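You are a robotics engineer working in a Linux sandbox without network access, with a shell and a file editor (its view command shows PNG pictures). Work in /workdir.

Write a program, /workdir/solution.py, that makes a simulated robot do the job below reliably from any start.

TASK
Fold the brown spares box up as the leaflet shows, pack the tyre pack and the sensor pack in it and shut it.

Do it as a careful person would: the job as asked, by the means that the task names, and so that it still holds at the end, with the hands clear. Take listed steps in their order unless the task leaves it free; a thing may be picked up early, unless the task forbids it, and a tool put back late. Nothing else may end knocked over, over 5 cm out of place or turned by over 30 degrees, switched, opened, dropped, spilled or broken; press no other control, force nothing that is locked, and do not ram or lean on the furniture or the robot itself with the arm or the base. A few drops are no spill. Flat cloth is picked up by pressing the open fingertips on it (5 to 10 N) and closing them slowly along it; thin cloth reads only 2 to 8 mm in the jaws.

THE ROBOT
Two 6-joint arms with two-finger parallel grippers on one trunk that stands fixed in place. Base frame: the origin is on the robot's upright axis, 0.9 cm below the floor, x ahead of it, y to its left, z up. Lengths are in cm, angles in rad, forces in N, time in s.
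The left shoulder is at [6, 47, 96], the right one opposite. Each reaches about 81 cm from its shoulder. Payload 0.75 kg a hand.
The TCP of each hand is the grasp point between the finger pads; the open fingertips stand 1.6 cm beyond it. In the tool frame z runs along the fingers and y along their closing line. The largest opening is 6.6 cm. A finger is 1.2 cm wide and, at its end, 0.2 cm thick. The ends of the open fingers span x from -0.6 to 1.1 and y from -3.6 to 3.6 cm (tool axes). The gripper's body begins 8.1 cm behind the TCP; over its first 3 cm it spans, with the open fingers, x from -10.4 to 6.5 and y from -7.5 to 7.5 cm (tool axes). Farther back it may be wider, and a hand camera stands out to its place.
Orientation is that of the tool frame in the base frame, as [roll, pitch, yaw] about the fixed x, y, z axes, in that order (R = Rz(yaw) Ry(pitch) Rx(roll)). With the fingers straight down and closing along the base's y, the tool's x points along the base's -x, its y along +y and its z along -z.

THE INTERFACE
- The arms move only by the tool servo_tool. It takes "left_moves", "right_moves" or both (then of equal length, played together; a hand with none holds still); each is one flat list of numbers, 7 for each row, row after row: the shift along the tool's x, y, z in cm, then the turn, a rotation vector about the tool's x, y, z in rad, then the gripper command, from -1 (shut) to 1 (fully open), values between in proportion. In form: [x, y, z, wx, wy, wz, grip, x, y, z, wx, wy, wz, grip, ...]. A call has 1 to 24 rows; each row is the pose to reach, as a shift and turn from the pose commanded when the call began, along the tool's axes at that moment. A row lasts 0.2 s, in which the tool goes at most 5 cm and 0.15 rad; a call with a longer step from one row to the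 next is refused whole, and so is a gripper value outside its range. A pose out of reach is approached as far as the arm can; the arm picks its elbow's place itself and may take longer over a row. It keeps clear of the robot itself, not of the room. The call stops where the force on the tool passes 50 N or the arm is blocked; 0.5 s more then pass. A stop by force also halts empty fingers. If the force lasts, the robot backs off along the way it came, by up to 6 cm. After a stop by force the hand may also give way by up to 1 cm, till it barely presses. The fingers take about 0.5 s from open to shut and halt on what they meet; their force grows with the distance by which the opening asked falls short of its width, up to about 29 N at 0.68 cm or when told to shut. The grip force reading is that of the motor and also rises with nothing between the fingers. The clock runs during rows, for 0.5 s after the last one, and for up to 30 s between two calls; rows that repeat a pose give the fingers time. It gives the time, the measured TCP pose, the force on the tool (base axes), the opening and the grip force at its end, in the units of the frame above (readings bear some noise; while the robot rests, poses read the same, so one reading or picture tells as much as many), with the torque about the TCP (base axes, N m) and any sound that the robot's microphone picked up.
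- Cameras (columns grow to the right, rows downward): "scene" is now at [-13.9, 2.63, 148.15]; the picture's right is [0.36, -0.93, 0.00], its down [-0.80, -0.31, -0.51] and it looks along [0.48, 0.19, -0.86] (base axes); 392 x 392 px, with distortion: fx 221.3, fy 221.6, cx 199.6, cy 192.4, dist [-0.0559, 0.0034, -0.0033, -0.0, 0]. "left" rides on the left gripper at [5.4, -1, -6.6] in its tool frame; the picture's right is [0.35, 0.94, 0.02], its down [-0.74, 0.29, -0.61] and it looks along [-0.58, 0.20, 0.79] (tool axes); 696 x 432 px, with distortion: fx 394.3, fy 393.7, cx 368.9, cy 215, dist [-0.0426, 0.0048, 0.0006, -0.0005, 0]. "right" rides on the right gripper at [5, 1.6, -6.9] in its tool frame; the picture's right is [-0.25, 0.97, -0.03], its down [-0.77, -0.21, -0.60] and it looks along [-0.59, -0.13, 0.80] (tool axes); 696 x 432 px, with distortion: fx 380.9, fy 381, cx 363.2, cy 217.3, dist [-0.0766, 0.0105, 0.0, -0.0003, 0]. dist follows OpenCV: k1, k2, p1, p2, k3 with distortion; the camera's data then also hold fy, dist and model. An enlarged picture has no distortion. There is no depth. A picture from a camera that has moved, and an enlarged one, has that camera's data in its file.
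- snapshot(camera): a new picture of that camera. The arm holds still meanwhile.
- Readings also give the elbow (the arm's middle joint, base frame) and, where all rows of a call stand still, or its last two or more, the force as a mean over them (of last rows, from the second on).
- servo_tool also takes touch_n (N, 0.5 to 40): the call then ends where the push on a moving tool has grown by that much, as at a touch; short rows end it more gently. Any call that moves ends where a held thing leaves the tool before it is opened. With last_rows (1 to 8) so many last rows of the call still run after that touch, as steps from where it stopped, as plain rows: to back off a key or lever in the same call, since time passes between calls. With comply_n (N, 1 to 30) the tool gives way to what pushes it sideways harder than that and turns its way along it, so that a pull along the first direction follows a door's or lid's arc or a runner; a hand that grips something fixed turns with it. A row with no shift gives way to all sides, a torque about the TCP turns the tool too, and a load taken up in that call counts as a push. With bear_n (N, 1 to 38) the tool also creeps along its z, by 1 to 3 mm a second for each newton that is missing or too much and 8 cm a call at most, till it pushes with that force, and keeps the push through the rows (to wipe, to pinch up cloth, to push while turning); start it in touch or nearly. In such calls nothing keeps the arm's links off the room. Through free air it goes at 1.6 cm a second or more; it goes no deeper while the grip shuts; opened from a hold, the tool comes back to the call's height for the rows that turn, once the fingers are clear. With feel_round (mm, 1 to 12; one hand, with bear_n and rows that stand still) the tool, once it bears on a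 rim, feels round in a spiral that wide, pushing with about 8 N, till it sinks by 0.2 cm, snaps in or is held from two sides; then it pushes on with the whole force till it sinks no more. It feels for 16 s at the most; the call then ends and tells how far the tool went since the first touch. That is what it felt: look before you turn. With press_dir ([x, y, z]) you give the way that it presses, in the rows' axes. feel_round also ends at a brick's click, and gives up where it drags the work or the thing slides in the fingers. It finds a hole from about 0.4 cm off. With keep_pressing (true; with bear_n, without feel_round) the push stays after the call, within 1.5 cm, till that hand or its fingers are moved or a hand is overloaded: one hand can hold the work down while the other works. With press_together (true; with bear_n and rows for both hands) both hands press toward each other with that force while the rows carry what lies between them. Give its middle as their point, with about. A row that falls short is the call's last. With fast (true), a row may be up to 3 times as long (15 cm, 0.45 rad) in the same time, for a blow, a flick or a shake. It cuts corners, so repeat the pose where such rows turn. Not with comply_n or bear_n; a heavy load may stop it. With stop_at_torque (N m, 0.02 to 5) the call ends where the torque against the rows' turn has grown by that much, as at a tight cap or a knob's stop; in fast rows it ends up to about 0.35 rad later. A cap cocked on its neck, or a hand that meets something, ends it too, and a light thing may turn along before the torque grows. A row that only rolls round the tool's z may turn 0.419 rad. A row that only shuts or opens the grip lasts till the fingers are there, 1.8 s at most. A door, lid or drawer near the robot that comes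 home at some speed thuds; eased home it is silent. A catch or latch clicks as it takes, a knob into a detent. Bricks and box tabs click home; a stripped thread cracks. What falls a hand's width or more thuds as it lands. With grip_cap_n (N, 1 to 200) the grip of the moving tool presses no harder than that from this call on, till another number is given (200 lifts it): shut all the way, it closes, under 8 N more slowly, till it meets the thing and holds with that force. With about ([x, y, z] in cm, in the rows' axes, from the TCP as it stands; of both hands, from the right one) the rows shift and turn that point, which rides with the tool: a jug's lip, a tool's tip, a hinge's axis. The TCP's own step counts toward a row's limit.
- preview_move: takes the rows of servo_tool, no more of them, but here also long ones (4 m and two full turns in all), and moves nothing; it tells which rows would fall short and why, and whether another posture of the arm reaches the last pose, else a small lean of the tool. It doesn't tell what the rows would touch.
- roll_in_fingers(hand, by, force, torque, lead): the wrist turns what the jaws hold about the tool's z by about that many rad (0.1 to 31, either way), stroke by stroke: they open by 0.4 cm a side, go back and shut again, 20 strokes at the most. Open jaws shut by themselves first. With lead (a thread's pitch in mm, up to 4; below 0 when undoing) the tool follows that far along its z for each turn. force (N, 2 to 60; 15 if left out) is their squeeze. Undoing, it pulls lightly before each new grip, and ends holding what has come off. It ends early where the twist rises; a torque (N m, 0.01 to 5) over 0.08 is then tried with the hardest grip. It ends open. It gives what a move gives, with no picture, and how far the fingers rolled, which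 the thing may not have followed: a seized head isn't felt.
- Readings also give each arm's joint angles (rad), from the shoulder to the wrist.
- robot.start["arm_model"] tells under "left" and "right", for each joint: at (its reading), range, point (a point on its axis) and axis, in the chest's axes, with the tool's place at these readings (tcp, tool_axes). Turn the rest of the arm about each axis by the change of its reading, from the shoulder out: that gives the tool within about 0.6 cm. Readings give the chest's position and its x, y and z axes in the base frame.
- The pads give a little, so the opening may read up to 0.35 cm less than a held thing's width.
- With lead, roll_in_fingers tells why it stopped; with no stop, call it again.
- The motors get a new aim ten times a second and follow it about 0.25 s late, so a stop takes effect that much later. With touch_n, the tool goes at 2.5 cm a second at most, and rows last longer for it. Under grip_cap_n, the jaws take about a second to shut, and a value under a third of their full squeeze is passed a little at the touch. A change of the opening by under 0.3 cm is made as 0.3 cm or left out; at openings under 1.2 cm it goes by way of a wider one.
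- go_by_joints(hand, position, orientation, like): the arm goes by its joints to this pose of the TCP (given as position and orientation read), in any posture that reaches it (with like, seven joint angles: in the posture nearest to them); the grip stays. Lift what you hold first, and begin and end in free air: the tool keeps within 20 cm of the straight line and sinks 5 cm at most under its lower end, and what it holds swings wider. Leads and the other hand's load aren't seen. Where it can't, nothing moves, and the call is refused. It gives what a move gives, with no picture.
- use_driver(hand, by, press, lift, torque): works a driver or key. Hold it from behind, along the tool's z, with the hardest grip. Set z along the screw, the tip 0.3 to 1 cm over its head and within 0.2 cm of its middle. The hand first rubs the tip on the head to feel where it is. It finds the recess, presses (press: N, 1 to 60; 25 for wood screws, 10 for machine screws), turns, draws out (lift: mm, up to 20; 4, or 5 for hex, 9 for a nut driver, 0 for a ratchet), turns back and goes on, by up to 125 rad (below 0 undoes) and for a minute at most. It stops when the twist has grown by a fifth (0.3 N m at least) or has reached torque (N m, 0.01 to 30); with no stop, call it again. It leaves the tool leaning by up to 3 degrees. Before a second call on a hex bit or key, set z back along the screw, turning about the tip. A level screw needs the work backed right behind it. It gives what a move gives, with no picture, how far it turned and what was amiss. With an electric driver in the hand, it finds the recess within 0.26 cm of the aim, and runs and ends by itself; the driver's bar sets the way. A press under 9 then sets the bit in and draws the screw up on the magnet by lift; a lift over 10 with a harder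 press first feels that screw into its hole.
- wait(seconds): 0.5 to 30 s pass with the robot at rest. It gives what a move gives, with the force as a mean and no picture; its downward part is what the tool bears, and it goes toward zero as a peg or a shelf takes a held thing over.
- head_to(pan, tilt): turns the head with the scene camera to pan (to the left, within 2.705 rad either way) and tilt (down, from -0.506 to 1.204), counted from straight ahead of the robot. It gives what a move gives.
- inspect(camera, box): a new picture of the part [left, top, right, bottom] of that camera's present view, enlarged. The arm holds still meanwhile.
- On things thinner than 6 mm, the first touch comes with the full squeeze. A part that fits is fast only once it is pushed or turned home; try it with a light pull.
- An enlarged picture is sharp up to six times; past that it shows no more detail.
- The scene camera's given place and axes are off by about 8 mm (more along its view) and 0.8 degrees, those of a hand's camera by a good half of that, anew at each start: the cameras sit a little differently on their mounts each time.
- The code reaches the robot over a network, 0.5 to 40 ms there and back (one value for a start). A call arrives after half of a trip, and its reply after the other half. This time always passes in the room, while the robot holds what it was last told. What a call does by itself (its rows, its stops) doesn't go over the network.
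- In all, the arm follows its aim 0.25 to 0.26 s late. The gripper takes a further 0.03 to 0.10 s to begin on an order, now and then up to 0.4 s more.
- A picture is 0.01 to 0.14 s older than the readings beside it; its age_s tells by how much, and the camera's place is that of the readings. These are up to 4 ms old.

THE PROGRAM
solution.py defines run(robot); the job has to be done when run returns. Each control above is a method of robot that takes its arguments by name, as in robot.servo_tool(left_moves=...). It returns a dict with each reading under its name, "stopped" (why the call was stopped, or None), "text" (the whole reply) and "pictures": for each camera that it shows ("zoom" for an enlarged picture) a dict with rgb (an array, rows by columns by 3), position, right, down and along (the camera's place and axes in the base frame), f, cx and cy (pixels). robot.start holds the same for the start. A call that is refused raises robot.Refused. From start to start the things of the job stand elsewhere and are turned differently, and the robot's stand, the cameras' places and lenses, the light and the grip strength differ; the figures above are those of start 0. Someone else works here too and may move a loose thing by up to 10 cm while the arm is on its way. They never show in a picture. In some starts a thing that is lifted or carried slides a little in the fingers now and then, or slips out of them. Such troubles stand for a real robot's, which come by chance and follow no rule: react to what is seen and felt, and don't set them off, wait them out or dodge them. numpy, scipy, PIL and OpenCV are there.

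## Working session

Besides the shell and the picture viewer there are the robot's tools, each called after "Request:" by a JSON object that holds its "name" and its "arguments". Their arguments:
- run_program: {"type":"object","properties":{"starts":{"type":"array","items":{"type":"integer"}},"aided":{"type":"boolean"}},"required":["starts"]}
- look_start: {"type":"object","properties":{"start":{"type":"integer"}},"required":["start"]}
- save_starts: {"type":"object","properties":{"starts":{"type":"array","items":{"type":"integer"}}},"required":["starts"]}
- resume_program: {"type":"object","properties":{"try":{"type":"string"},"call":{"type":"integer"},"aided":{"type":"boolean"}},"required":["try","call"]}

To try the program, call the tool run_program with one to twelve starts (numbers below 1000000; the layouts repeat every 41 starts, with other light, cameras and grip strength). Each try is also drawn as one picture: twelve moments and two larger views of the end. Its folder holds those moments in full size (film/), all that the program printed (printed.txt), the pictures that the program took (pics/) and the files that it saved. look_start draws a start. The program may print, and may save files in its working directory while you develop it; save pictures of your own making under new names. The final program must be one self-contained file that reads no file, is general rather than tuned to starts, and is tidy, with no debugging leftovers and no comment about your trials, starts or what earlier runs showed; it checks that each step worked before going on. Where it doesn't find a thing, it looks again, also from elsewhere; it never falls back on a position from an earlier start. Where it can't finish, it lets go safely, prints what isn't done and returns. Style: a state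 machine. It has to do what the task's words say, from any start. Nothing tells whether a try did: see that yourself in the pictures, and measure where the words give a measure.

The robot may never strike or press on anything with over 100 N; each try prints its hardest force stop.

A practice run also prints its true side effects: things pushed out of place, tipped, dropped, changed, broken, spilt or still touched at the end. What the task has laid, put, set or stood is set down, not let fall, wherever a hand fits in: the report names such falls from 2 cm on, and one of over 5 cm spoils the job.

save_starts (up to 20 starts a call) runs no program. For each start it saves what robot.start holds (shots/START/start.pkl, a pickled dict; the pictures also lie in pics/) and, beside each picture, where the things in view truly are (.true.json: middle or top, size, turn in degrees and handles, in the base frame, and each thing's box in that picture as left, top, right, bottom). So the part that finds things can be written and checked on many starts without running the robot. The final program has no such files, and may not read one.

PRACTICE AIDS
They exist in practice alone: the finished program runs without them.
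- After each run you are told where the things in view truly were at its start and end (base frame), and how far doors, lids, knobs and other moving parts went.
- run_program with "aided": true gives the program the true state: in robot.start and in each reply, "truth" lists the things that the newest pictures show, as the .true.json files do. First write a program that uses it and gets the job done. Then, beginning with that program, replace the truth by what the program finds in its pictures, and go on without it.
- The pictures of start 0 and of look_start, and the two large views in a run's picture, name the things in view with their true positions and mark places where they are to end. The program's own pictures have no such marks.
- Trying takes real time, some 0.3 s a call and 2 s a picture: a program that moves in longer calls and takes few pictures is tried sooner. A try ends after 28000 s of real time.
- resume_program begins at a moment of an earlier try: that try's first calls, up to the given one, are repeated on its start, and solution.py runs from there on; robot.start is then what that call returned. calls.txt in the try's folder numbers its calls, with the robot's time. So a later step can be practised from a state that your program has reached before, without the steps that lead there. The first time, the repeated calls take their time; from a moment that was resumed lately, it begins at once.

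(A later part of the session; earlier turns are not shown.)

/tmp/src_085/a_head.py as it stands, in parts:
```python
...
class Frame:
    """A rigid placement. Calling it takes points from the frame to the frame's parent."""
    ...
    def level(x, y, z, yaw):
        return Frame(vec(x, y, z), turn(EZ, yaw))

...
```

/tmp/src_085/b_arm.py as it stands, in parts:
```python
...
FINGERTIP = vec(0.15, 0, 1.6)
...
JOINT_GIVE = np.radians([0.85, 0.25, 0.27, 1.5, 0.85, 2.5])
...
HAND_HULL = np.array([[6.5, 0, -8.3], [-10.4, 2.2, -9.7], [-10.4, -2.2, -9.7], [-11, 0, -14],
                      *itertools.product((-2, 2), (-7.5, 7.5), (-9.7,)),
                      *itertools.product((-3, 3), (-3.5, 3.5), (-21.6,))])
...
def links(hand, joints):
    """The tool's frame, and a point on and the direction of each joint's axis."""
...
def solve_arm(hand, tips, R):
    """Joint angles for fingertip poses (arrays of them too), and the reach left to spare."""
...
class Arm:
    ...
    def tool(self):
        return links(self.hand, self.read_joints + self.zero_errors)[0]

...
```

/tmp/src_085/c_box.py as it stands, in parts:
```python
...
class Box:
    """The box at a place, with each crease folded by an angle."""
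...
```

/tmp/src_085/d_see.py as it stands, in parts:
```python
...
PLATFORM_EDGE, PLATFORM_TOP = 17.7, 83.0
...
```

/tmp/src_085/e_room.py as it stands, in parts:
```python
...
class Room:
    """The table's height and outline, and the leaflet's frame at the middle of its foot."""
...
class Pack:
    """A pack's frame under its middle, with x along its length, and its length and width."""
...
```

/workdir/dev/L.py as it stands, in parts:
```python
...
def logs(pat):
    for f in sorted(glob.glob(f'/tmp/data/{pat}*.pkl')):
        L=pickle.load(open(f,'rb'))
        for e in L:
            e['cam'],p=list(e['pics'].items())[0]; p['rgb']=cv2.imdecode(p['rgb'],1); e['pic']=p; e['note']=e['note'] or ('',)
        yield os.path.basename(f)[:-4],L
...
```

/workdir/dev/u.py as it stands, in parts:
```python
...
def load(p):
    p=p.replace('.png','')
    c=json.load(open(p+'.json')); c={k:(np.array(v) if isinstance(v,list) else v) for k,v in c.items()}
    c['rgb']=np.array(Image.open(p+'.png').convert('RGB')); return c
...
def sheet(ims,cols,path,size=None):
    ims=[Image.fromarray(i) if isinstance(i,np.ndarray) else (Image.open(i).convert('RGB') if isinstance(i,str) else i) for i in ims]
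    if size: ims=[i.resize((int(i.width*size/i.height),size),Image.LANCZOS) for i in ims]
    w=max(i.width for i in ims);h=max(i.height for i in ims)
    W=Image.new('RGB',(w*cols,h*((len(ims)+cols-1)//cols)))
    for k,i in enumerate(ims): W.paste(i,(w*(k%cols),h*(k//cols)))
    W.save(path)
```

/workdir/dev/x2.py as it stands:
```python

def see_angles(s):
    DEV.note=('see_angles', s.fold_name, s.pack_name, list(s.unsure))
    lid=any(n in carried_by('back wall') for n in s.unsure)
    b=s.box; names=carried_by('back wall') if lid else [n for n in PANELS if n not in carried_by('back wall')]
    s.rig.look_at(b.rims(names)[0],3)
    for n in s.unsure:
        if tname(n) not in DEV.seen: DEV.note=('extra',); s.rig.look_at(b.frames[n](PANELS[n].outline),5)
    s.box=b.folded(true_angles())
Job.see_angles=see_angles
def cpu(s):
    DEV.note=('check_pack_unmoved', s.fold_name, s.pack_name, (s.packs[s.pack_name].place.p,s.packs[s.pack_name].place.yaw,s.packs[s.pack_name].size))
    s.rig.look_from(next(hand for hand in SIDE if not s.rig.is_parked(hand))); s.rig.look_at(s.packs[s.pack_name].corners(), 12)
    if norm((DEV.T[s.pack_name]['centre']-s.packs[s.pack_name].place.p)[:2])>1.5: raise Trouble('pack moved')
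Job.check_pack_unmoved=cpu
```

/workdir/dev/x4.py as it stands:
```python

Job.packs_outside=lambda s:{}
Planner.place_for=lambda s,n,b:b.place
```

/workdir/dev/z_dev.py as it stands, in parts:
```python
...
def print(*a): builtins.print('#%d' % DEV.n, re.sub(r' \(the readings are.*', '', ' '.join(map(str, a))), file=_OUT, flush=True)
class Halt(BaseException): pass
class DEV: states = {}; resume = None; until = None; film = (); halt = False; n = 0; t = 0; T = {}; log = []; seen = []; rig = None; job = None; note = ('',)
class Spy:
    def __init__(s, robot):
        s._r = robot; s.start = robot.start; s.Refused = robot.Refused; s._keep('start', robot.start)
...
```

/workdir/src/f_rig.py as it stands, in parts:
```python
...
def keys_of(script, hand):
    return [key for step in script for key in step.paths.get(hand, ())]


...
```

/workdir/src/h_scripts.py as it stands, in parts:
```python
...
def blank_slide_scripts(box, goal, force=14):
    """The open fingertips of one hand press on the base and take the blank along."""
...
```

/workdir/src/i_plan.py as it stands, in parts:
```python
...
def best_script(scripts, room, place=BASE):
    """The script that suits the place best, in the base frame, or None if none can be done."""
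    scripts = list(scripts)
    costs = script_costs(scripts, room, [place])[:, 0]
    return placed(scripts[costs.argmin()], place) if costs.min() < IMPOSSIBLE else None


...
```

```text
truly, at the end (base frame, cm): brown spares box middle [37.6, -1.1, 74.6], turned -13.0 degrees; brown spares box inside top [37.7, -1.0, 74.8], turned -13.0 degrees; sensor pack middle [40.7, -1.6, 75.7], turned -102.0 degrees
truly, parts that move: brown spares box front wall turns from 90 (shut) to 0 (open) degrees: -0 at the start, -0 to 91.4 on the way, 89.5 at the end; brown spares box left side turns from 90 (shut) to 0 (open) degrees: -0 at the start, -0 to 146.8 on the way, 89.3 at the end; brown spares box right side turns from 90 (shut) to 0 (open) degrees: -0 at the start, -0 to 140.9 on the way, 89.3 at the end; brown spares box back wall turns from 90 (shut) to 0 (open) degrees: -0 at the start, -3 to 90.5 on the way, 87.7 at the end; brown spares box wall top turns from 90 (shut) to 0 (open) degrees: -0 at the start, -0 to 108.2 on the way, 85.8 at the end; brown spares box right front ear turns from 90 (shut) to 0 (open) degrees: -0 at the start, -12.9 to 148.8 on the way, 89.6 at the end; brown spares box left back ear turns from 90 (shut) to 0 (open) degrees: 0 at the start, -27.9 to 154.6 on the way, 89.8 at the end; brown spares box inner wall turns from 90 (shut) to 0 (open) degrees: -0 at the start, -0 to 112 on the way, 93.4 at the end

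start 9: the program ran to its end; ended at 874 s after 560 calls; force stops 0; side effects: none; picture: runs/092_start9/film.png
truly, at the start (base frame, cm): brown spares box middle [38.7, 4.1, 74.6], turned 15.0 degrees; tyre pack middle [52.1, -16.0, 75.3], turned 43.0 degrees; brown spares box inside top [38.6, 4.3, 74.7], turned 15.0 degrees; sensor pack middle [45.8, -27.7, 75.4], turned 82.0 degrees; brown spares box back wall middle [35.8, 15.1, 74.6], turned to -0.0 degrees (shut 90.0, open 0.0); brown spares box left back ear middle [24.9, 12.2, 74.6], turned to 0.0 degrees (shut 90.0, open 0.0); brown spares box left side middle [27.7, 1.3, 74.6], turned to -0.0 degrees (shut 90.0, open 0.0); brown spares box lid middle [33.1, 25.5, 74.6], turned to 0.0 degrees (shut 90.0, open 0.0); brown spares box right back ear middle [46.8, 17.9, 74.6], turned to 0.0 degrees (shut 90.0, open 0.0); brown spares box left lid wing middle [23.1, 23.3, 74.6], turned to 0.0 degrees (shut 90.0, open 0.0); brown spares box right side middle [49.6, 7.0, 74.6], turned to 0.0 degrees (shut 90.0, open 0.0); brown spares box right lid wing middle [42.9, 28.5, 74.6], turned to 0.0 degrees (shut 90.0, open 0.0); brown spares box inner wall middle [43.0, -12.6, 74.6], turned to -0.0 degrees (shut 90.0, open 0.0); brown spares box left front ear middle [30.6, -9.6, 74.6], turned to -0.0 degrees (shut 90.0, open 0.0); brown spares box front wall middle [41.5, -6.8, 74.6], turned to -0.0 degrees (shut 90.0, open 0.0); brown spares box wall top middle [42.3, -9.7, 74.6], turned to -0.0 degrees (shut 90.0, open 0.0)
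truly, at the end (base frame, cm): brown spares box middle [43.8, -11.0, 74.6], turned 7.0 degrees; tyre pack middle [35.3, -38.2, 75.3], turned 18.0 degrees; brown spares box inside top [43.8, -10.8, 74.7], turned 7.0 degrees; sensor pack middle [53.2, -35.2, 75.4], turned 14.0 degrees; brown spares box lid flap middle [39.9, 19.5, 82.4], turned to 1.2 degrees (shut 90.0, open 0.0); brown spares box wall top middle [45.4, -22.8, 79.1], turned to 56.1 degrees (shut 90.0, open 0.0); brown spares box inner wall middle [45.0, -20.1, 80.0], turned to 59.0 degrees (shut 90.0, open 0.0); brown spares box front wall middle [45.2, -21.2, 76.7], turned to 51.3 degrees (shut 90.0, open 0.0); spares box leaflet middle [63.8, 29.7, 87.7], turned -82.0 degrees; brown spares box left side middle [35.2, -12.1, 77.3], turned to 88.0 degrees (shut 90.0, open 0.0)
truly, parts that move: brown spares box back wall turns from 90 (shut) to 0 (open) degrees: -0 at the start, -0.9 to 6.9 on the way, -0 at the end; brown spares box left back ear turns from 90 (shut) to 0 (open) degrees: 0 at the start, -27.9 to 154.6 on the way, 88.2 at the end; brown spares box left side turns from 90 (shut) to 0 (open) degrees: -0 at the start, -0 to 146.7 on the way, 88 at the end; brown spares box lid turns from 90 (shut) to 0 (open) degrees: 0 at the start, 0 to 67.3 on the way, 24.7 at the end; brown spares box right back ear turns from 90 (shut) to 0 (open) degrees: 0 at the start, -9.7 to 151.2 on the way, 89.9 at the end; brown spares box left lid wing turns from 90 (shut) to 0 (open) degrees: 0 at the start, 0 to 37.4 on the way, 17.3 at the end; brown spares box right side turns from 90 (shut) to 0 (open) degrees: 0 at the start, 0 to 139.3 on the way, 86.3 at the end; brown spares box right lid wing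 turns from 90 (shut) to 0 (open) degrees: 0 at the start, 0 to 32.7 on the way, 13.2 at the end

start 10: the program ran to its end; ended at 140 s after 123 calls; force stops 1, the hardest at 66 N; side effects: spares box is still touched; picture: runs/092_start10/film.png
truly, at the start (base frame, cm): brown spares box middle [27.5, 10.9, 73.6], turned 4.0 degrees; tyre pack middle [39.8, -25.6, 74.3], turned -67.0 degrees; brown spares box inside top [27.5, 11.1, 73.7], turned 4.0 degrees; sensor pack middle [52.7, -5.4, 74.4], turned 99.0 degrees; brown spares box right side middle [38.8, 11.8, 73.6], turned to -0.0 degrees (shut 90.0, open 0.0); brown spares box back wall middle [26.7, 22.2, 73.6], turned to -0.0 degrees (shut 90.0, open 0.0); brown spares box right back ear middle [37.9, 23.0, 73.6], turned to 0.0 degrees (shut 90.0, open 0.0); brown spares box front wall middle [28.4, -0.4, 73.6], turned to -0.0 degrees (shut 90.0, open 0.0); brown spares box right front ear middle [39.6, 0.5, 73.6], turned to -0.0 degrees (shut 90.0, open 0.0); brown spares box wall top middle [28.6, -3.4, 73.6], turned to -0.0 degrees (shut 90.0, open 0.0); brown spares box lid middle [25.9, 33.0, 73.6], turned to 0.0 degrees (shut 90.0, open 0.0); brown spares box right lid wing middle [36.1, 34.1, 73.6], turned to 0.0 degrees (shut 90.0, open 0.0); spares box leaflet middle [59.6, 25.7, 86.7], turned -85.0 degrees; brown spares box inner wall middle [28.8, -6.3, 73.6], turned to -0.0 degrees (shut 90.0, open 0.0); brown spares box lid flap middle [25.1, 43.3, 73.6], turned to 0.0 degrees (shut 90.0, open 0.0)
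truly, at the end (base frame, cm): brown spares box middle [27.7, 10.7, 73.6], turned 4.0 degrees; tyre pack middle [61.7, -32.2, 74.3], turned -165.0 degrees; brown spares box inside top [27.7, 10.9, 73.7], turned 4.0 degrees; sensor pack middle [63.3, -21.6, 74.4], turned 24.0 degrees; brown spares box back wall middle [26.8, 22.0, 73.6], turned to 0.0 degrees (shut 90.0, open 0.0); brown spares box right back ear middle [38.1, 22.8, 73.6], turned to 0.3 degrees (shut 90.0, open 0.0); brown spares box left back ear middle [15.6, 21.1, 73.6], turned to 0.1 degrees (shut 90.0, open 0.0); brown spares box right side middle [39.0, 11.5, 73.6], turned to 0.1 degrees (shut 90.0, open 0.0); brown spares box left side middle [16.4, 9.9, 73.6], turned to 0.1 degrees (shut 90.0, open 0.0); brown spares box lid middle [26.0, 32.8, 73.6], turned to -0.0 degrees (shut 90.0, open 0.0); brown spares box front wall middle [28.5, -0.6, 73.6], turned to 0.1 degrees (shut 90.0, open 0.0); brown spares box right lid wing middle [36.2, 33.9, 73.6], turned to 0.0 degrees (shut 90.0, open 0.0); brown spares box left lid wing middle [15.8, 32.3, 73.6], turned to 0.0 degrees (shut 90.0, open 0.0); brown spares box wall top middle [28.7, -3.6, 73.6], turned to 0.0 degrees (shut 90.0, open 0.0); brown spares box right front ear middle [39.8, 0.3, 73.6], turned to 0.3 degrees (shut 90.0, open 0.0); brown spares box inner wall middle [29.0, -6.5, 73.6], turned to -0.0 degrees (shut 90.0, open 0.0)
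truly, parts that move: brown spares box right side turns from 90 (shut) to 0 (open) degrees: -0 at the start, -0 to 0.1 on the way, 0.1 at the end; brown spares box back wall turns from 90 (shut) to 0 (open) degrees: -0 at the start, -0 to -0 on the way, 0 at the end; brown spares box right back ear turns from 90 (shut) to 0 (open) degrees: 0 at the start, 0 to 0.3 on the way, 0.3 at the end; brown spares box front wall turns from 90 (shut) to 0 (open) degrees: -0 at the start, -0 to 0.1 on the way, 0.1 at the end; brown spares box right front ear turns from 90 (shut) to 0 (open) degrees: -0 at the start, -0 to 0.3 on the way, 0.3 at the end; brown spares box wall top turns from 90 (shut) to 0 (open) degrees: -0 at the start, -0 to -0 on the way, 0 at the end; brown spares box lid turns from 90 (shut) to 0 (open) degrees: 0 at the start, 0 to 0 on the way, -0 at the end; brown spares box right lid wing turns from 90 (shut) to 0 (open) degrees: 0 at the start, 0 to 0 on the way, 0 at the end

start 11: the program ran to its end; ended at 1085 s after 644 calls; force stops 0; side effects: none; picture: runs/092_start11/film.png
truly, at the start (base frame, cm): brown spares box middle [37.3, 11.6, 74.1], turned 26.0 degrees; tyre pack middle [38.8, -24.8, 74.9], turned 79.0 degrees; brown spares box inside top [37.3, 11.7, 74.3], turned 26.0 degrees; sensor pack middle [53.3, -13.0, 74.9], turned -177.0 degrees; brown spares box left side middle [27.2, 6.6, 74.1], turned to -0.0 degrees (shut 90.0, open 0.0); brown spares box left back ear middle [22.2, 16.7, 74.1], turned to 0.0 degrees (shut 90.0, open 0.0); brown spares box back wall middle [32.3, 21.7, 74.1], turned to -0.0 degrees (shut 90.0, open 0.0); brown spares box left front ear middle [32.2, -3.5, 74.1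], turned to -0.0 degrees (shut 90.0, open 0.0); brown spares box front wall middle [42.3, 1.4, 74.1], turned to -0.0 degrees (shut 90.0, open 0.0); brown spares box inner wall middle [45.0, -3.9, 74.1], turned to -0.0 degrees (shut 90.0, open 0.0); brown spares box wall top middle [43.7, -1.3, 74.1], turned to -0.0 degrees (shut 90.0, open 0.0); brown spares box lid middle [27.6, 31.4, 74.1], turned to 0.0 degrees (shut 90.0, open 0.0); brown spares box right side middle [47.5, 16.6, 74.1], turned to 0.0 degrees (shut 90.0, open 0.0); brown spares box right back ear middle [42.5, 26.6, 74.1], turned to 0.0 degrees (shut 90.0, open 0.0); brown spares box right front ear middle [52.4, 6.5, 74.1], turned to -0.0 degrees (shut 90.0, open 0.0); brown spares box right lid wing middle [36.6, 36.3, 74.1], turned to 0.0 degrees (shut 90.0, open 0.0)
truly, at the end (base frame, cm): brown spares box middle [41.3, -4.8, 74.1], turned 7.0 degrees; tyre pack middle [38.3, -5.0, 75.2], turned 95.0 degrees; brown spares box inside top [41.3, -4.6, 74.3], turned 7.0 degrees; sensor pack middle [44.5, -4.2, 75.2], turned -84.0 degrees; brown spares box left front ear middle [36.6, -13.7, 76.8], turned to 89.6 degrees (shut 90.0, open 0.0); brown spares box wall top middle [42.3, -13.1, 79.5], turned to 75.8 degrees (shut 90.0, open 0.0); brown spares box front wall middle [42.3, -13.4, 76.8], turned to 89.7 degrees (shut 90.0, open 0.0); brown spares box inner wall middle [42.2, -12.7, 77.0], turned to 103.2 degrees (shut 90.0, open 0.0); brown spares box lid flap middle [42.2, -12.4, 77.3], turned to 90.3 degrees (shut 90.0, open 0.0)
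truly, parts that move: brown spares box left side turns from 90 (shut) to 0 (open) degrees: -0 at the start, -0 to 148 on the way, 89.2 at the end; brown spares box left back ear turns from 90 (shut) to 0 (open) degrees: 0 at the start, -33.2 to 161.2 on the way, 96.4 at the end; brown spares box back wall turns from 90 (shut) to 0 (open) degrees: -0 at the start, -3.1 to 90.5 on the way, 90 at the end; brown spares box left front ear turns from 90 (shut) to 0 (open) degrees: -0 at the start, -33.3 to 148 on the way, 89.6 at the end; brown spares box front wall turns from 90 (shut) to 0 (open) degrees: -0 at the start, -0 to 91.6 on the way, 89.7 at the end; brown spares box inner wall turns from 90 (shut) to 0 (open) degrees: -0 at the start, -0 to 113.6 on the way, 103.2 at the end; brown spares box wall top turns from 90 (shut) to 0 (open) degrees: -0 at the start, -0 to 85.7 on the way, 75.8 at the end; brown spares box lid turns from 90 (shut) to 0 (open) degrees: 0 at the start, 0 to 89.9 on the way, 89.9 at the end

start 53: the program ran to its end; ended at 1055 s after 616 calls; force stops 0; side effects: none; picture: runs/092_start53/film.png
truly, at the start (base frame, cm): brown spares box middle [49.3, 21.4, 73.3], turned -15.0 degrees; tyre pack middle [47.6, -21.9, 74.0], turned 15.0 degrees; brown spares box inside top [49.3, 21.6, 73.4], turned -15.0 degrees; sensor pack middle [34.5, -0.1, 74.0], turned 176.0 degrees; brown spares box left side middle [38.3, 24.3, 73.3], turned to -0.0 degrees (shut 90.0, open 0.0); brown spares box left front ear middle [35.4, 13.5, 73.3], turned to -0.0 degrees (shut 90.0, open 0.0); brown spares box inner wall middle [44.8, 4.7, 73.3], turned to -0.0 degrees (shut 90.0, open 0.0); brown spares box wall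 top middle [45.6, 7.6, 73.3], turned to -0.0 degrees (shut 90.0, open 0.0); brown spares box front wall middle [46.3, 10.5, 73.3], turned to -0.0 degrees (shut 90.0, open 0.0); brown spares box left back ear middle [41.3, 35.2, 73.3], turned to 0.0 degrees (shut 90.0, open 0.0); brown spares box back wall middle [52.2, 32.4, 73.3], turned to -0.0 degrees (shut 90.0, open 0.0); brown spares box right front ear middle [57.3, 7.6, 73.3], turned to -0.0 degrees (shut 90.0, open 0.0); brown spares box right side middle [60.2, 18.5, 73.3], turned to -0.0 degrees (shut 90.0, open 0.0); brown spares box left lid wing middle [45.2, 45.8, 73.3], turned to 0.0 degrees (shut 90.0, open 0.0); brown spares box right back ear middle [63.1, 29.4, 73.3], turned to 0.0 degrees (shut 90.0, open 0.0); brown spares box lid middle [55.0, 42.8, 73.3], turned to 0.0 degrees (shut 90.0, open 0.0)
truly, at the end (base frame, cm): brown spares box middle [40.9, -7.5, 73.3], turned 1.0 degrees; tyre pack middle [38.0, -7.6, 74.3], turned 90.0 degrees; brown spares box inside top [40.9, -7.4, 73.4], turned 1.0 degrees; sensor pack middle [44.1, -7.7, 74.3], turned -89.0 degrees; brown spares box wall top middle [41.0, -15.9, 78.7], turned to 82.4 degrees (shut 90.0, open 0.0); brown spares box left front ear middle [35.3, -16.0, 76.0], turned to 89.6 degrees (shut 90.0, open 0.0); brown spares box front wall middle [41.1, -16.2, 76.0], turned to 89.5 degrees (shut 90.0, open 0.0); brown spares box inner wall middle [41.0, -15.5, 76.1], turned to 96.7 degrees (shut 90.0, open 0.0); brown spares box lid flap middle [41.0, -15.0, 76.4], turned to 87.3 degrees (shut 90.0, open 0.0); brown spares box right front ear middle [46.8, -15.8, 76.0], turned to 89.6 degrees (shut 90.0, open 0.0)
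truly, parts that move: brown spares box left side turns from 90 (shut) to 0 (open) degrees: -0 at the start, -0 to 146.7 on the way, 89.3 at the end; brown spares box left front ear turns from 90 (shut) to 0 (open) degrees: -0 at the start, -27.9 to 147.2 on the way, 89.6 at the end; brown spares box inner wall turns from 90 (shut) to 0 (open) degrees: -0 at the start, -0 to 111.1 on the way, 96.7 at the end; brown spares box wall top turns from 90 (shut) to 0 (open) degrees: -0 at the start, -0 to 101 on the way, 82.4 at the end; brown spares box front wall turns from 90 (shut) to 0 (open) degrees: -0 at the start, -0 to 91.5 on the way, 89.5 at the end; brown spares box left back ear turns from 90 (shut) to 0 (open) degrees: 0 at the start, -27.9 to 156 on the way, 89.6 at the end; brown spares box back wall turns from 90 (shut) to 0 (open) degrees: -0 at the start, -2.9 to 90.5 on the way, 87.7 at the end; brown spares box right front ear turns from 90 (shut) to 0 (open) degrees: -0 at the start, -19 to 143.9 on the way, 89.6 at the end

start 13: the program ran to its end; ended at 530 s after 352 calls; force stops 0; side effects: spares box left back ear is still touched; picture: runs/092_start13/film.png
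truly, at the start (base frame, cm): brown spares box middle [32.4, 9.2, 73.2], turned -16.0 degrees; tyre pack middle [50.4, -21.5, 74.0], turned -26.0 degrees; brown spares box inside top [32.5, 9.4, 73.3], turned -16.0 degrees; sensor pack middle [30.5, -18.0, 73.9], turned 65.0 degrees; brown spares box inner wall middle [27.7, -7.4, 73.2], turned to -0.0 degrees (shut 90.0, open 0.0); brown spares box left side middle [21.5, 12.3, 73.2], turned to -0.0 degrees (shut 90.0, open 0.0); brown spares box wall top middle [28.5, -4.6, 73.2], turned to -0.0 degrees (shut 90.0, open 0.0); brown spares box right front ear middle [40.2, -4.7, 73.2], turned to -0.0 degrees (shut 90.0, open 0.0); brown spares box front wall middle [29.3, -1.7, 73.2], turned to -0.0 degrees (shut 90.0, open 0.0); brown spares box back wall middle [35.5, 20.1, 73.2], turned to -0.0 degrees (shut 90.0, open 0.0); brown spares box left back ear middle [24.6, 23.1, 73.2], turned to 0.0 degrees (shut 90.0, open 0.0); brown spares box right side middle [43.3, 6.1, 73.2], turned to -0.0 degrees (shut 90.0, open 0.0); brown spares box right back ear middle [46.3, 17.0, 73.2], turned to 0.0 degrees (shut 90.0, open 0.0); brown spares box lid middle [38.4, 30.5, 73.2], turned to 0.0 degrees (shut 90.0, open 0.0); brown spares box left lid wing middle [28.6, 33.6, 73.2], turned to 0.0 degrees (shut 90.0, open 0.0); brown spares box right lid wing middle [48.4, 28.0, 73.2], turned to 0.0 degrees (shut 90.0, open 0.0)
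truly, at the end (base frame, cm): brown spares box middle [42.7, -11.5, 73.2], turned 8.0 degrees; brown spares box inside top [42.6, -11.3, 73.3], turned 8.0 degrees; sensor pack middle [30.4, -35.0, 73.9], turned 26.0 degrees; brown spares box left back ear middle [36.0, -4.1, 75.7], turned to 91.9 degrees (shut 90.0, open 0.0); brown spares box right back ear middle [47.9, -2.4, 76.4], turned to 90.7 degrees (shut 90.0, open 0.0); brown spares box back wall middle [41.2, -0.2, 73.2], turned to 0.0 degrees (shut 90.0, open 0.0); brown spares box left front ear middle [34.8, -23.7, 75.8], turned to -17.5 degrees (shut 90.0, open 0.0); brown spares box right side middle [51.8, -10.2, 75.8], turned to 77.2 degrees (shut 90.0, open 0.0); brown spares box left side middle [34.2, -12.6, 75.8], turned to 92.0 degrees (shut 90.0, open 0.0); brown spares box wall top middle [44.6, -25.7, 73.2], turned to -0.0 degrees (shut 90.0, open 0.0); brown spares box front wall middle [44.2, -22.7, 73.2], turned to 0.0 degrees (shut 90.0, open 0.0); brown spares box inner wall middle [45.0, -28.6, 73.2], turned to -0.0 degrees (shut 90.0, open 0.0); brown spares box right front ear middle [53.3, -21.4, 75.7], turned to -0.6 degrees (shut 90.0, open 0.0); brown spares box lid middle [39.8, 9.8, 76.5], turned to 23.8 degrees (shut 90.0, open 0.0); brown spares box right lid wing middle [49.9, 11.2, 77.1], turned to 15.4 degrees (shut 90.0, open 0.0); brown spares box left lid wing middle [29.7, 8.5, 77.1], turned to 16.0 degrees (shut 90.0, open 0.0)
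truly, parts that move: brown spares box inner wall turns from 90 (shut) to 0 (open) degrees: -0 at the start, -0 to -0 on the way, -0 at the end; brown spares box left side turns from 90 (shut) to 0 (open) degrees: -0 at the start, -0.1 to 148.6 on the way, 92 at the end; brown spares box wall top turns from 90 (shut) to 0 (open) degrees: -0 at the start, -0 to -0 on the way, -0 at the end; brown spares box right front ear turns from 90 (shut) to 0 (open) degrees: -0 at the start, -11.6 to -0 on the way, -0.6 at the end; brown spares box front wall turns from 90 (shut) to 0 (open) degrees: -0 at the start, -0 to 6.6 on the way, 0 at the end; brown spares box back wall turns from 90 (shut) to 0 (open) degrees: -0 at the start, -1.1 to 7.5 on the way, 0 at the end; brown spares box left back ear turns from 90 (shut) to 0 (open) degrees: 0 at the start, -35.8 to 154.8 on the way, 91.9 at the end; brown spares box right side turns from 90 (shut) to 0 (open) degrees: -0 at the start, -0 to 140.2 on the way, 77.2 at the end
```

```bash
cd /workdir && dev/o 12 > /dev/null; for s in 0 1 2 9 10 13; do echo "== $s"; tail -7 runs/092_start$s/out.txt | cut -c1-200; done; for s in 3 4 7 8 11 53; do echo "== $s"; grep -c . runs/092_start$s/out.txt; tail -2 runs/092_start$s/out.txt | cut -c1-200; done; grep -h "refused\|left out" runs/092_*/out.txt | cut -c1-150
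```

```text
== 0
#82 cal [-0.01  0.23 -0.09  0.71]
#82 leaflet [67. 21.] 8
#87 at 38.0 28.1 23 > clear t[38. -7.]
#91 clear: pack moved
#92     r d[-0.1  0.3  0.1] F[3 2 4]
#92 sim 110 real 102 cpu 15
== 1
#447   MSG ['heard: click, click']
#456 nS=90 fS=89 fF=90 FW=90 WT=81 IW=98 > near back ear
#475 nB=97 > near wing
#490 LID=11 > near wing
#505 LID=6 > near wing
#520 > near wing
#520 sim 842 real 791 cpu 41
== 2
#204 leaflet [51. 25.] 4
#207 > clear t[ 60. -25.]
#222 > clear t[ 64. -23.]
#236 > clear t[ 64. -20.]
#240 clear: pack moved
#241     moved[0.  0.  0.3] r d[0.  0.2 0.4] F[4 0 3]
#241 sim 281 real 289 cpu 32
== 9
#400 FW=21 > front
#418 FW=31 WT=64 > clear t[ 37. -38.]
#432 > roll
#476 nS=88 fS=86 FW=51 WT=58 IW=56 at 42.7 -11.4 6 > roll
#518 at 43.0 -11.0 7 > roll
#560 IW=59 at 43.0 -10.7 8 > roll
#560 sim 873 real 856 cpu 44
== 10
#80 leaflet [50. 25.] 4
#85 at 27.4 10.9 5 > clear t[ 40. -26.]
#101 > clear s[53. -5.]
#117 > shift 40 -16 18
#122 shift: stopped in row 4 (left hand): the force on the tool passed its limit at 66 N
#123     l d[-8.9 27.5  0.3] F[ 2 -6 -2]
#123 sim 140 real 138 cpu 16
== 13
#296 fS=83 at 42.5 -11.8 5 ERR[-0.24 -0.08 -0.66] > near side
#312 nS=88 nB=-17 nF=-18 > near back ear
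#329 nS=82 nB=92 LID=23 > far back ear
#346 fS=77 fB=91 > near front ear
#351 fold: the box has moved
#352     nS=92 moved[-0.6  0.   1.6] l d[-0.3 -0.4  0.6] F[ 4 -5 21] r d[-0.   0.1 -0.1] F[1 1 3]
#352 sim 530 real 545 cpu 35
== 3
33
#600 FL=88 BW=88 LID=92 ERR[-0.1   0.92  0.1 ] > None False
#600 sim 1016 real 969 cpu 43
== 4
37
#723 nB=90 FL=88 BW=88 LID=92 at 40.6 -7.5 0 > None False
#723 sim 1212 real 1138 cpu 48
== 7
42
#669 nB=90 FL=88 BW=88 LID=92 at 39.4 -7.7 13 > None False
#669 sim 1128 real 1089 cpu 44
== 8
38
#666 FL=87 BW=88 LID=92 ERR[-0.    0.96  0.33] > None False
#666 sim 1091 real 1016 cpu 47
== 11
36
#644 FL=90 BW=90 LID=90 at 41.3 -5.3 6 > None False
#644 sim 1085 real 1017 cpu 43
== 53
35
#616 FL=87 BW=88 LID=92 at 40.8 -7.7 1 > None False
#616 sim 1054 real 989 cpu 43
#185 refused right [ 0.84 -0.16  2.52 -0.17  0.72 -0.85] [ 0.51  0.08  2.55  1.85  0.63 -0.75]
#26 refused left [ 1.18 -0.12  2.57 -1.47  0.68 -0.44] [ 0.93 -0.07  2.5   0.64  0.69  0.13]
#28 refused left [ 1.06 -0.09  2.54 -0.41  0.69 -0.16] [ 0.93 -0.07  2.5   0.64  0.69  0.13]
#29 refused left [ 1.06 -0.09  2.54 -0.41  0.69 -0.16] [ 1.   -0.08  2.52  0.11  0.69 -0.02]
#29 one view is left out: go_by_joints was refused: it found no way there; nothing moved
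#318 refused left [-0.11 -0.33  2.12 -0.    1.34 -0.11] [ 0.95  0.45  1.84 -2.11 -0.32  1.6 ]
```

```bash
cd /workdir && for s in 1 2 9; do echo "== $s"; cut -c1-130 runs/092_start$s/out.txt | head -24; done; grep -n "^12[0-3]\b\|^ *12[0-3][ .:]" runs/092_start10/calls.txt | cut -c1-400
```

```text
== 1
#82 cal [0.25 0.49 0.03 0.69]
#82 leaflet [68. 22.] -10
#87 at 46.8 10.3 -8 > clear s[ 34. -27.]
#103 > clear t[ 38. -14.]
#119 > shift 42 -12 6
#132 at 42.7 -11.8 7 ERR[-0.07  0.22 -0.04] > calibrate t[ 39. -41.]
#208 cal [0.55 0.41 0.06 0.5 ]
#208 leaflet [68. 22.] -10
#211 > lid
#232 LID=32 > far side lift
#253 fS=29 fW=9 LID=28 > near side lift
#273 nS=27 at 43.0 -13.2 3 > shift 40 -8 0
#285 at 40.0 -7.2 0 > far side
#302 fS=85 fB=-7 fF=-7 ERR[-0.2   0.02  0.09] > near side
#319 nS=89 nB=-19 nF=-19 > near back ear
#336 nS=84 nB=92 > far back ear
#353 fS=78 nB=85 fB=90 > near front ear
#369 nF=87 > far front ear
#385 fF=83 > front wall lift
#404 FW=22 > front
#422 FW=29 WT=58 > roll
#447   MSG ['heard: click, click']
#456 nS=90 fS=89 fF=90 FW=90 WT=81 IW=98 > near back ear
#475 nB=97 > near wing
== 2
#81 cal [-0.46 -0.18  0.25 -0.01]
#81 leaflet [51. 25.] 4
#86 at 30.3 18.6 6 > clear t[47. -9.]
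#102 > clear s[36. -5.]
#118 > shift 36 -16 12
#131 at 36.6 -16.0 13 ERR[-0.06  0.25 -0.35] > calibrate t[ 60. -25.]
#204 cal [-0.54 -0.03  0.31 -0.11]
#204 leaflet [51. 25.] 4
#207 > clear t[ 60. -25.]
#222 > clear t[ 64. -23.]
#236 > clear t[ 64. -20.]
#240 clear: pack moved
#241     moved[0.  0.  0.3] r d[0.  0.2 0.4] F[4 0 3]
#241 sim 281 real 289 cpu 32
== 9
#80 cal [-0.59  0.31 -0.    0.  ]
#80 leaflet [54. 29.] 8
#85 at 38.1 4.3 14 > clear s[ 45. -27.]
#100 > clear t[ 51. -16.]
#116 at 37.7 4.7 14 > shift 39 -10 12
#128 at 39.0 -10.0 12 > calibrate t[ 37. -38.]
#204 cal [-0.68  0.4  -0.02  0.16]
#204 leaflet [54. 29.] 8
#207 > lid
#228 LID=30 at 39.7 -10.8 13 > far side lift
#249 fS=31 fW=16 LID=27 at 40.1 -10.6 13 ERR[-0.11 -0.22  0.13] > shift 42 -12 6
#259 at 43.5 -11.5 7 > near side lift
#279 nS=32 nW=19 at 43.1 -11.8 6 ERR[ 0.24 -0.23 -0.12] > far side
#296 fS=83 at 42.5 -12.0 3 ERR[-0.35 -0.1  -0.51] > near side
#312 nS=87 nB=-13 nF=-13 > near back ear
#331 nS=80 nB=92 LID=22 at 42.6 -11.7 4 ERR[-0.17  0.32  0.95] > far back ear
#348 fS=77 fB=90 fW=13 at 42.5 -12.0 5 > near front ear
#364 nB=90 nF=86 > far front ear
#380 fF=84 > front wall lift
#400 FW=21 > front
#418 FW=31 WT=64 > clear t[ 37. -38.]
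#432 > roll
#476 nS=88 fS=86 FW=51 WT=58 IW=56 at 42.7 -11.4 6 > roll
#518 at 43.0 -11.0 7 > roll
120:120 138.4 s servo_tool
121:121 138.4 s inspect
122:122 139.8 s servo_tool
123:123 139.8 s inspect
```

```bash
cd /workdir && cat > /tmp/t.py <<'EOF'
import sys; sys.path.insert(0,'/workdir/dev')
from L import *
ims=[]
for r,ns in (('092_start10.',[123]),('092_start13.',[352]),('092_start2.',[241]),('092_start9.',None)):
    for name,Lg in logs(r[:-1]):
        if name!=r[:-1]: continue
        E=[e for e in Lg if e['n'] in ns] if ns else [e for e in Lg if e['note'][0]=='see_angles' and 410<e['n']<520]
        for e in E: ims.append(cv2.resize(e['pic']['rgb'],(420,420),interpolation=cv2.INTER_AREA)); print(name,e['n'],e['pic']['rgb'].shape)
sheet(ims,3,'/tmp/a.png')
EOF
python3 /tmp/t.py
```

```text
092_start10 123 (392, 392, 3)
092_start13 352 (392, 392, 3)
092_start2 241 (392, 392, 3)
092_start9 416 (392, 392, 3)
092_start9 474 (392, 392, 3)
092_start9 516 (392, 392, 3)
```

View /tmp/a.png

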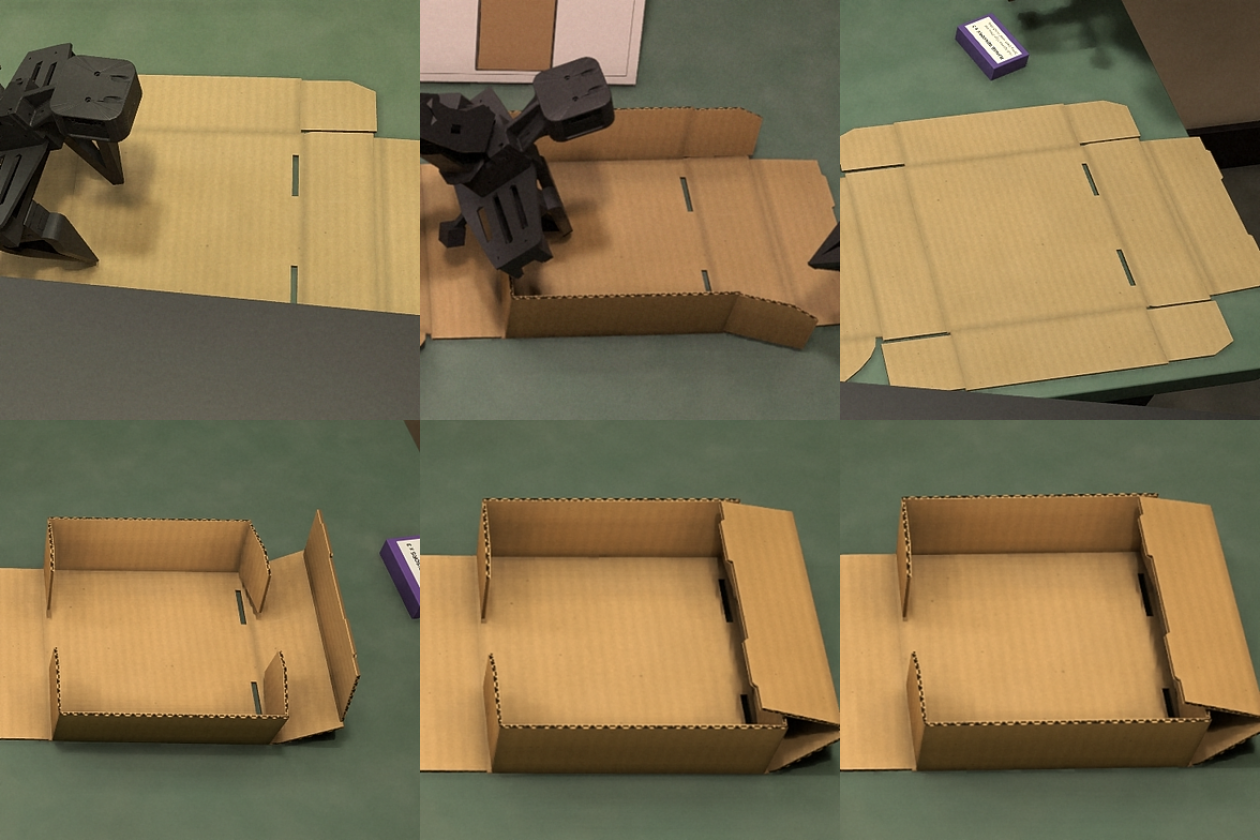

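```bash
cd /workdir && cat >> dev/L.py <<'EOF'
def state(run,n):
    d=pickle.loads(pickle.load(open(f'/tmp/data/{run}.st','rb'))[n])
    return Room(*d['room'][:2],Frame(*d['room'][2])),Box(Frame(*d['box'][0]),d['box'][1]),{n:Pack(Frame(*f),z) for n,(f,z) in d['packs'].items()},d
EOF
cat > /tmp/t.py <<'EOF'
import sys; sys.path.insert(0,'/workdir/dev')
from L import *
room,box,packs,d=state('092_start10',117)
sc=best_script(blank_slide_scripts(box,Frame.level(40,-16,room.height,18)),room)
print(PLATFORM_EDGE,PLATFORM_TOP)
for k in keys_of(sc,'left')[3:8]:
    j=solve_arm('left',k.p,k.R)[0]; tool,pts,ax=links('left',j); lev=np.cross(ax,tool(FINGERTIP)-pts)
    H=k.p+HAND_HULL@k.R.T
    print(k.p,k.R[:,2],j,H[H[:,0].argmin()],k.push)
C=lev.T@np.diag(JOINT_GIVE)@lev/100; print(C)
for name,Lg in logs('092_start10'):
    for e in Lg[-2:]: print(e['n'],{k:v for k,v in e['readings'].items() if k.startswith('left')})
print(e['readings']['text'][:300])
EOF
python3 /tmp/t.py; cat runs/092_start10/printed.txt | tail -3
```

```text
17.7 83.0
[26.9  16.82 73.85] [-0.05 -0.5  -0.87] [ 0.73  0.44  2.32  1.46  0.42 -2.32] [19.74 20.64 83.25] [  0.   0. -14.]
[26.9  16.82 73.85] [-0.05 -0.5  -0.87] [ 0.73  0.44  2.32  1.46  0.42 -2.32] [19.74 20.64 83.25] [  1.61  -3.88 -14.  ]
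[29.15 11.42 73.85] [-0.02 -0.5  -0.87] [ 0.81  0.52  2.13  1.28  0.39 -2.  ] [21.81 14.9  83.25] [  1.61  -3.88 -14.  ]
[31.39  6.01 73.85] [-0.   -0.5  -0.87] [ 0.87  0.61  1.91  1.04  0.38 -1.63] [23.9   9.14 83.25] [  1.61  -3.88 -14.  ]
[33.64  0.59 73.85] [ 0.02 -0.5  -0.87] [ 0.92  0.72  1.66  0.77  0.42 -1.26] [25.85  6.82 81.25] [  1.61  -3.88 -14.  ]
[[ 0.42  0.13  0.07]
 [ 0.13  0.19 -0.1 ]
 [ 0.07 -0.1   0.17]]
121 {'left_position': [26.74, 17.54, 75.26], 'left_orientation': [3.123, 0.512, 1.426], 'left_force': [-0.2, 1.7, 24.4], 'left_moment': [0.26, 0.65, -0.07], 'left_width': 6.6, 'left_grasp_force': 0.1, 'left_joint angles': [0.737, 0.443, 0.0, 2.318, 1.431, 0.41, -2.327], 'left_elbow': [19.51, 34.69, 120.49], "left joints allow a turn about the tool's z of": [0.698, -3.84]}
123 {'left_position': [26.99, 17.22, 75.33], 'left_orientation': [3.126, 0.506, 1.435], 'left_force': [2.7, -5.4, -1.8], 'left_moment': [0.03, -0.03, 0.09], 'left_width': 6.59, 'left_grasp_force': 0.0, 'left_joint angles': [0.742, 0.447, 0.0, 2.3, 1.391, 0.407, -2.272], 'left_elbow': [19.49, 34.6, 120.5], "left joints allow a turn about the tool's z of": [0.698, -4.014]}
t: 139.8
left_position: [26.99, 17.22, 75.33]
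left_orientation: [3.126, 0.506, 1.435]
left_force: [2.7, -5.4, -1.8]
left_moment: [0.03, -0.03, 0.09]
left_width: 6.59
left_grasp_force: 0.0
left_joint angles: [0.742, 0.447, 0.0, 2.3, 1.391, 0.407, -2.272]
left_elbow: [19.49, 34.6, 120.5]
right_positio
```

```bash
cd /workdir && dev/rs 092_start10 117 "DEV.halt=True; DEV.film=['shift']; DEV.below=1; DEV.rows=1; DEV.view=[[-12,-20,0],[12,34,0]]; DEV.until=lambda s:s.tries['shift']>0" x2.py
```

```text
/workdir/runs/092_start10
```

Request:
{"name": "resume_program", "arguments": {"try": "092_start10", "call": 117, "aided": true}}

```text
start 10: the program ran to its end; ended at 153 s after 28 calls; force stops 1, the hardest at 50 N; side effects: spares box is still touched; picture: runs/093_start10/film.png
truly, at the start (base frame, cm): brown spares box middle [27.5, 10.9, 73.6], turned 4.0 degrees; tyre pack middle [39.8, -25.6, 74.3], turned -67.0 degrees; brown spares box inside top [27.5, 11.1, 73.7], turned 4.0 degrees; sensor pack middle [52.7, -5.4, 74.4], turned 99.0 degrees; brown spares box right side middle [38.8, 11.8, 73.6], turned to -0.0 degrees (shut 90.0, open 0.0); brown spares box back wall middle [26.7, 22.2, 73.6], turned to -0.0 degrees (shut 90.0, open 0.0); brown spares box right back ear middle [37.9, 23.0, 73.6], turned to 0.0 degrees (shut 90.0, open 0.0); brown spares box front wall middle [28.4, -0.4, 73.6], turned to -0.0 degrees (shut 90.0, open 0.0); brown spares box right front ear middle [39.6, 0.5, 73.6], turned to -0.0 degrees (shut 90.0, open 0.0); brown spares box wall top middle [28.6, -3.4, 73.6], turned to -0.0 degrees (shut 90.0, open 0.0); brown spares box lid middle [25.9, 33.0, 73.6], turned to 0.0 degrees (shut 90.0, open 0.0); brown spares box right lid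 wing middle [36.1, 34.1, 73.6], turned to 0.0 degrees (shut 90.0, open 0.0); spares box leaflet middle [59.6, 25.7, 86.7], turned -85.0 degrees; brown spares box inner wall middle [28.8, -6.3, 73.6], turned to -0.0 degrees (shut 90.0, open 0.0); brown spares box lid flap middle [25.1, 43.3, 73.6], turned to 0.0 degrees (shut 90.0, open 0.0)
truly, at the end (base frame, cm): brown spares box middle [27.6, 10.8, 73.6], turned 4.0 degrees; tyre pack middle [61.7, -32.2, 74.3], turned -165.0 degrees; brown spares box inside top [27.6, 11.0, 73.7], turned 4.0 degrees; sensor pack middle [63.3, -21.6, 74.4], turned 24.0 degrees; brown spares box back wall middle [26.7, 22.1, 73.6], turned to 0.0 degrees (shut 90.0, open 0.0); brown spares box right back ear middle [38.0, 22.9, 73.6], turned to 0.0 degrees (shut 90.0, open 0.0); brown spares box right side middle [38.9, 11.6, 73.6], turned to 0.0 degrees (shut 90.0, open 0.0); brown spares box lid middle [25.9, 32.9, 73.6], turned to -0.0 degrees (shut 90.0, open 0.0); brown spares box front wall middle [28.4, -0.5, 73.6], turned to 0.0 degrees (shut 90.0, open 0.0); brown spares box right lid wing middle [36.1, 34.0, 73.6], turned to 0.0 degrees (shut 90.0, open 0.0); brown spares box wall top middle [28.6, -3.5, 73.6], turned to 0.0 degrees (shut 90.0, open 0.0); brown spares box right front ear middle [39.7, 0.4, 73.6], turned to 0.0 degrees (shut 90.0, open 0.0); brown spares box inner wall middle [28.9, -6.4, 73.6], turned to -0.0 degrees (shut 90.0, open 0.0); brown spares box lid flap middle [25.2, 43.2, 73.6], turned to 0.0 degrees (shut 90.0, open 0.0); spares box leaflet middle [59.6, 25.7, 86.7], turned -85.0 degrees
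truly, parts that move: brown spares box right side turns from 90 (shut) to 0 (open) degrees: -0 at the start, -0 to -0 on the way, 0 at the end; brown spares box back wall turns from 90 (shut) to 0 (open) degrees: -0 at the start, -0 to -0 on the way, 0 at the end; brown spares box right back ear turns from 90 (shut) to 0 (open) degrees: 0 at the start, 0 to 0 on the way, 0 at the end; brown spares box front wall turns from 90 (shut) to 0 (open) degrees: -0 at the start, -0 to -0 on the way, 0 at the end; brown spares box right front ear turns from 90 (shut) to 0 (open) degrees: -0 at the start, -0 to -0 on the way, 0 at the end; brown spares box wall top turns from 90 (shut) to 0 (open) degrees: -0 at the start, -0 to -0 on the way, 0 at the end; brown spares box lid turns from 90 (shut) to 0 (open) degrees: 0 at the start, 0 to 0 on the way, -0 at the end; brown spares box right lid wing turns from 90 (shut) to 0 (open) degrees: 0 at the start, 0 to 0 on the way, 0 at the end
```

```bash
cd /workdir && dev/o 1 26;  dev/rs 092_start9 432 "DEV.halt=True; DEV.film=['roll']; DEV.below=7; DEV.only='right'; DEV.view=[[-10,-15,0],[10,5,7]]; DEV.until=lambda s:s.tries['roll']>0" x2.py x4.py
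```

```text
== 093_start10
#121 at 27.4 10.8 5 > shift 40 -16 18
#131     l d[-0.1 -0.2  0.3] F[-2  9 18]
#133     l d[-0.1 -0.2  0.3] F[-2  3 15]
#135     l d[-0.1 -0.2  0.3] F[-3  5 19]
#137     l d[-0.1 -0.2  0.3] F[ 0  2 25]
#139     l d[-0.1 -0.2  0.3] F[ 1  2 24]
#142     l d[-9.1 27.8  0.3] F[-8 11 16]
#144     l d[-9.1 27.6  0.3] F[-1  0  4]
#144 shift: stopped in row 1 (left hand): the force on the tool passed its limit at 50 N
#145     l d[-9.1 27.6  0.3] F[-1  0  4]
#145 sim 153 real 23 cpu 8
/workdir/runs/092_start9
```

Request:
{"name": "resume_program", "arguments": {"try": "092_start9", "call": 432, "aided": true}}

```text
start 9: the program ran to its end; ended at 747 s after 77 calls; force stops 0; side effects: none; picture: runs/094_start9/film.png
truly, at the start (base frame, cm): brown spares box middle [38.7, 4.1, 74.6], turned 15.0 degrees; tyre pack middle [52.1, -16.0, 75.3], turned 43.0 degrees; brown spares box inside top [38.6, 4.3, 74.7], turned 15.0 degrees; sensor pack middle [45.8, -27.7, 75.4], turned 82.0 degrees; brown spares box back wall middle [35.8, 15.1, 74.6], turned to -0.0 degrees (shut 90.0, open 0.0); brown spares box left back ear middle [24.9, 12.2, 74.6], turned to 0.0 degrees (shut 90.0, open 0.0); brown spares box left side middle [27.7, 1.3, 74.6], turned to -0.0 degrees (shut 90.0, open 0.0); brown spares box lid middle [33.1, 25.5, 74.6], turned to 0.0 degrees (shut 90.0, open 0.0); brown spares box right back ear middle [46.8, 17.9, 74.6], turned to 0.0 degrees (shut 90.0, open 0.0); brown spares box left lid wing middle [23.1, 23.3, 74.6], turned to 0.0 degrees (shut 90.0, open 0.0); brown spares box right side middle [49.6, 7.0, 74.6], turned to 0.0 degrees (shut 90.0, open 0.0); brown spares box right lid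 wing middle [42.9, 28.5, 74.6], turned to 0.0 degrees (shut 90.0, open 0.0); brown spares box inner wall middle [43.0, -12.6, 74.6], turned to -0.0 degrees (shut 90.0, open 0.0); brown spares box left front ear middle [30.6, -9.6, 74.6], turned to -0.0 degrees (shut 90.0, open 0.0); brown spares box front wall middle [41.5, -6.8, 74.6], turned to -0.0 degrees (shut 90.0, open 0.0); brown spares box wall top middle [42.3, -9.7, 74.6], turned to -0.0 degrees (shut 90.0, open 0.0)
truly, at the end (base frame, cm): brown spares box middle [43.5, -11.9, 74.6], turned 6.0 degrees; tyre pack middle [35.2, -38.2, 75.3], turned 17.0 degrees; brown spares box inside top [43.5, -11.8, 74.7], turned 6.0 degrees; sensor pack middle [53.2, -35.2, 75.4], turned 14.0 degrees; brown spares box wall top middle [44.7, -23.7, 79.0], turned to 58.5 degrees (shut 90.0, open 0.0); brown spares box lid flap middle [40.5, 18.7, 82.3], turned to 1.2 degrees (shut 90.0, open 0.0); brown spares box inner wall middle [44.4, -21.1, 80.0], turned to 56.0 degrees (shut 90.0, open 0.0); brown spares box left front ear middle [38.6, -20.9, 77.3], turned to 87.8 degrees (shut 90.0, open 0.0); brown spares box front wall middle [44.5, -22.2, 76.7], turned to 51.0 degrees (shut 90.0, open 0.0); spares box leaflet middle [63.8, 29.7, 87.7], turned -82.0 degrees; brown spares box right front ear middle [50.2, -19.9, 77.4], turned to 84.2 degrees (shut 90.0, open 0.0); brown spares box left side middle [34.8, -12.8, 77.3], turned to 88.0 degrees (shut 90.0, open 0.0)
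truly, parts that move: brown spares box back wall turns from 90 (shut) to 0 (open) degrees: -0 at the start, -0.9 to 6.9 on the way, -0 at the end; brown spares box left back ear turns from 90 (shut) to 0 (open) degrees: 0 at the start, -27.9 to 158.1 on the way, 88.3 at the end; brown spares box left side turns from 90 (shut) to 0 (open) degrees: -0 at the start, -0 to 146.8 on the way, 88 at the end; brown spares box lid turns from 90 (shut) to 0 (open) degrees: 0 at the start, 0 to 67.3 on the way, 24.6 at the end; brown spares box right back ear turns from 90 (shut) to 0 (open) degrees: 0 at the start, -9.9 to 150.1 on the way, 89.2 at the end; brown spares box left lid wing turns from 90 (shut) to 0 (open) degrees: 0 at the start, 0 to 36.8 on the way, 16.8 at the end; brown spares box right side turns from 90 (shut) to 0 (open) degrees: 0 at the start, 0 to 139.4 on the way, 86.2 at the end; brown spares box right lid wing turns from 90 (shut) to 0 (open) degrees: 0 at the start, 0 to 32.7 on the way, 12.8 at the end
```

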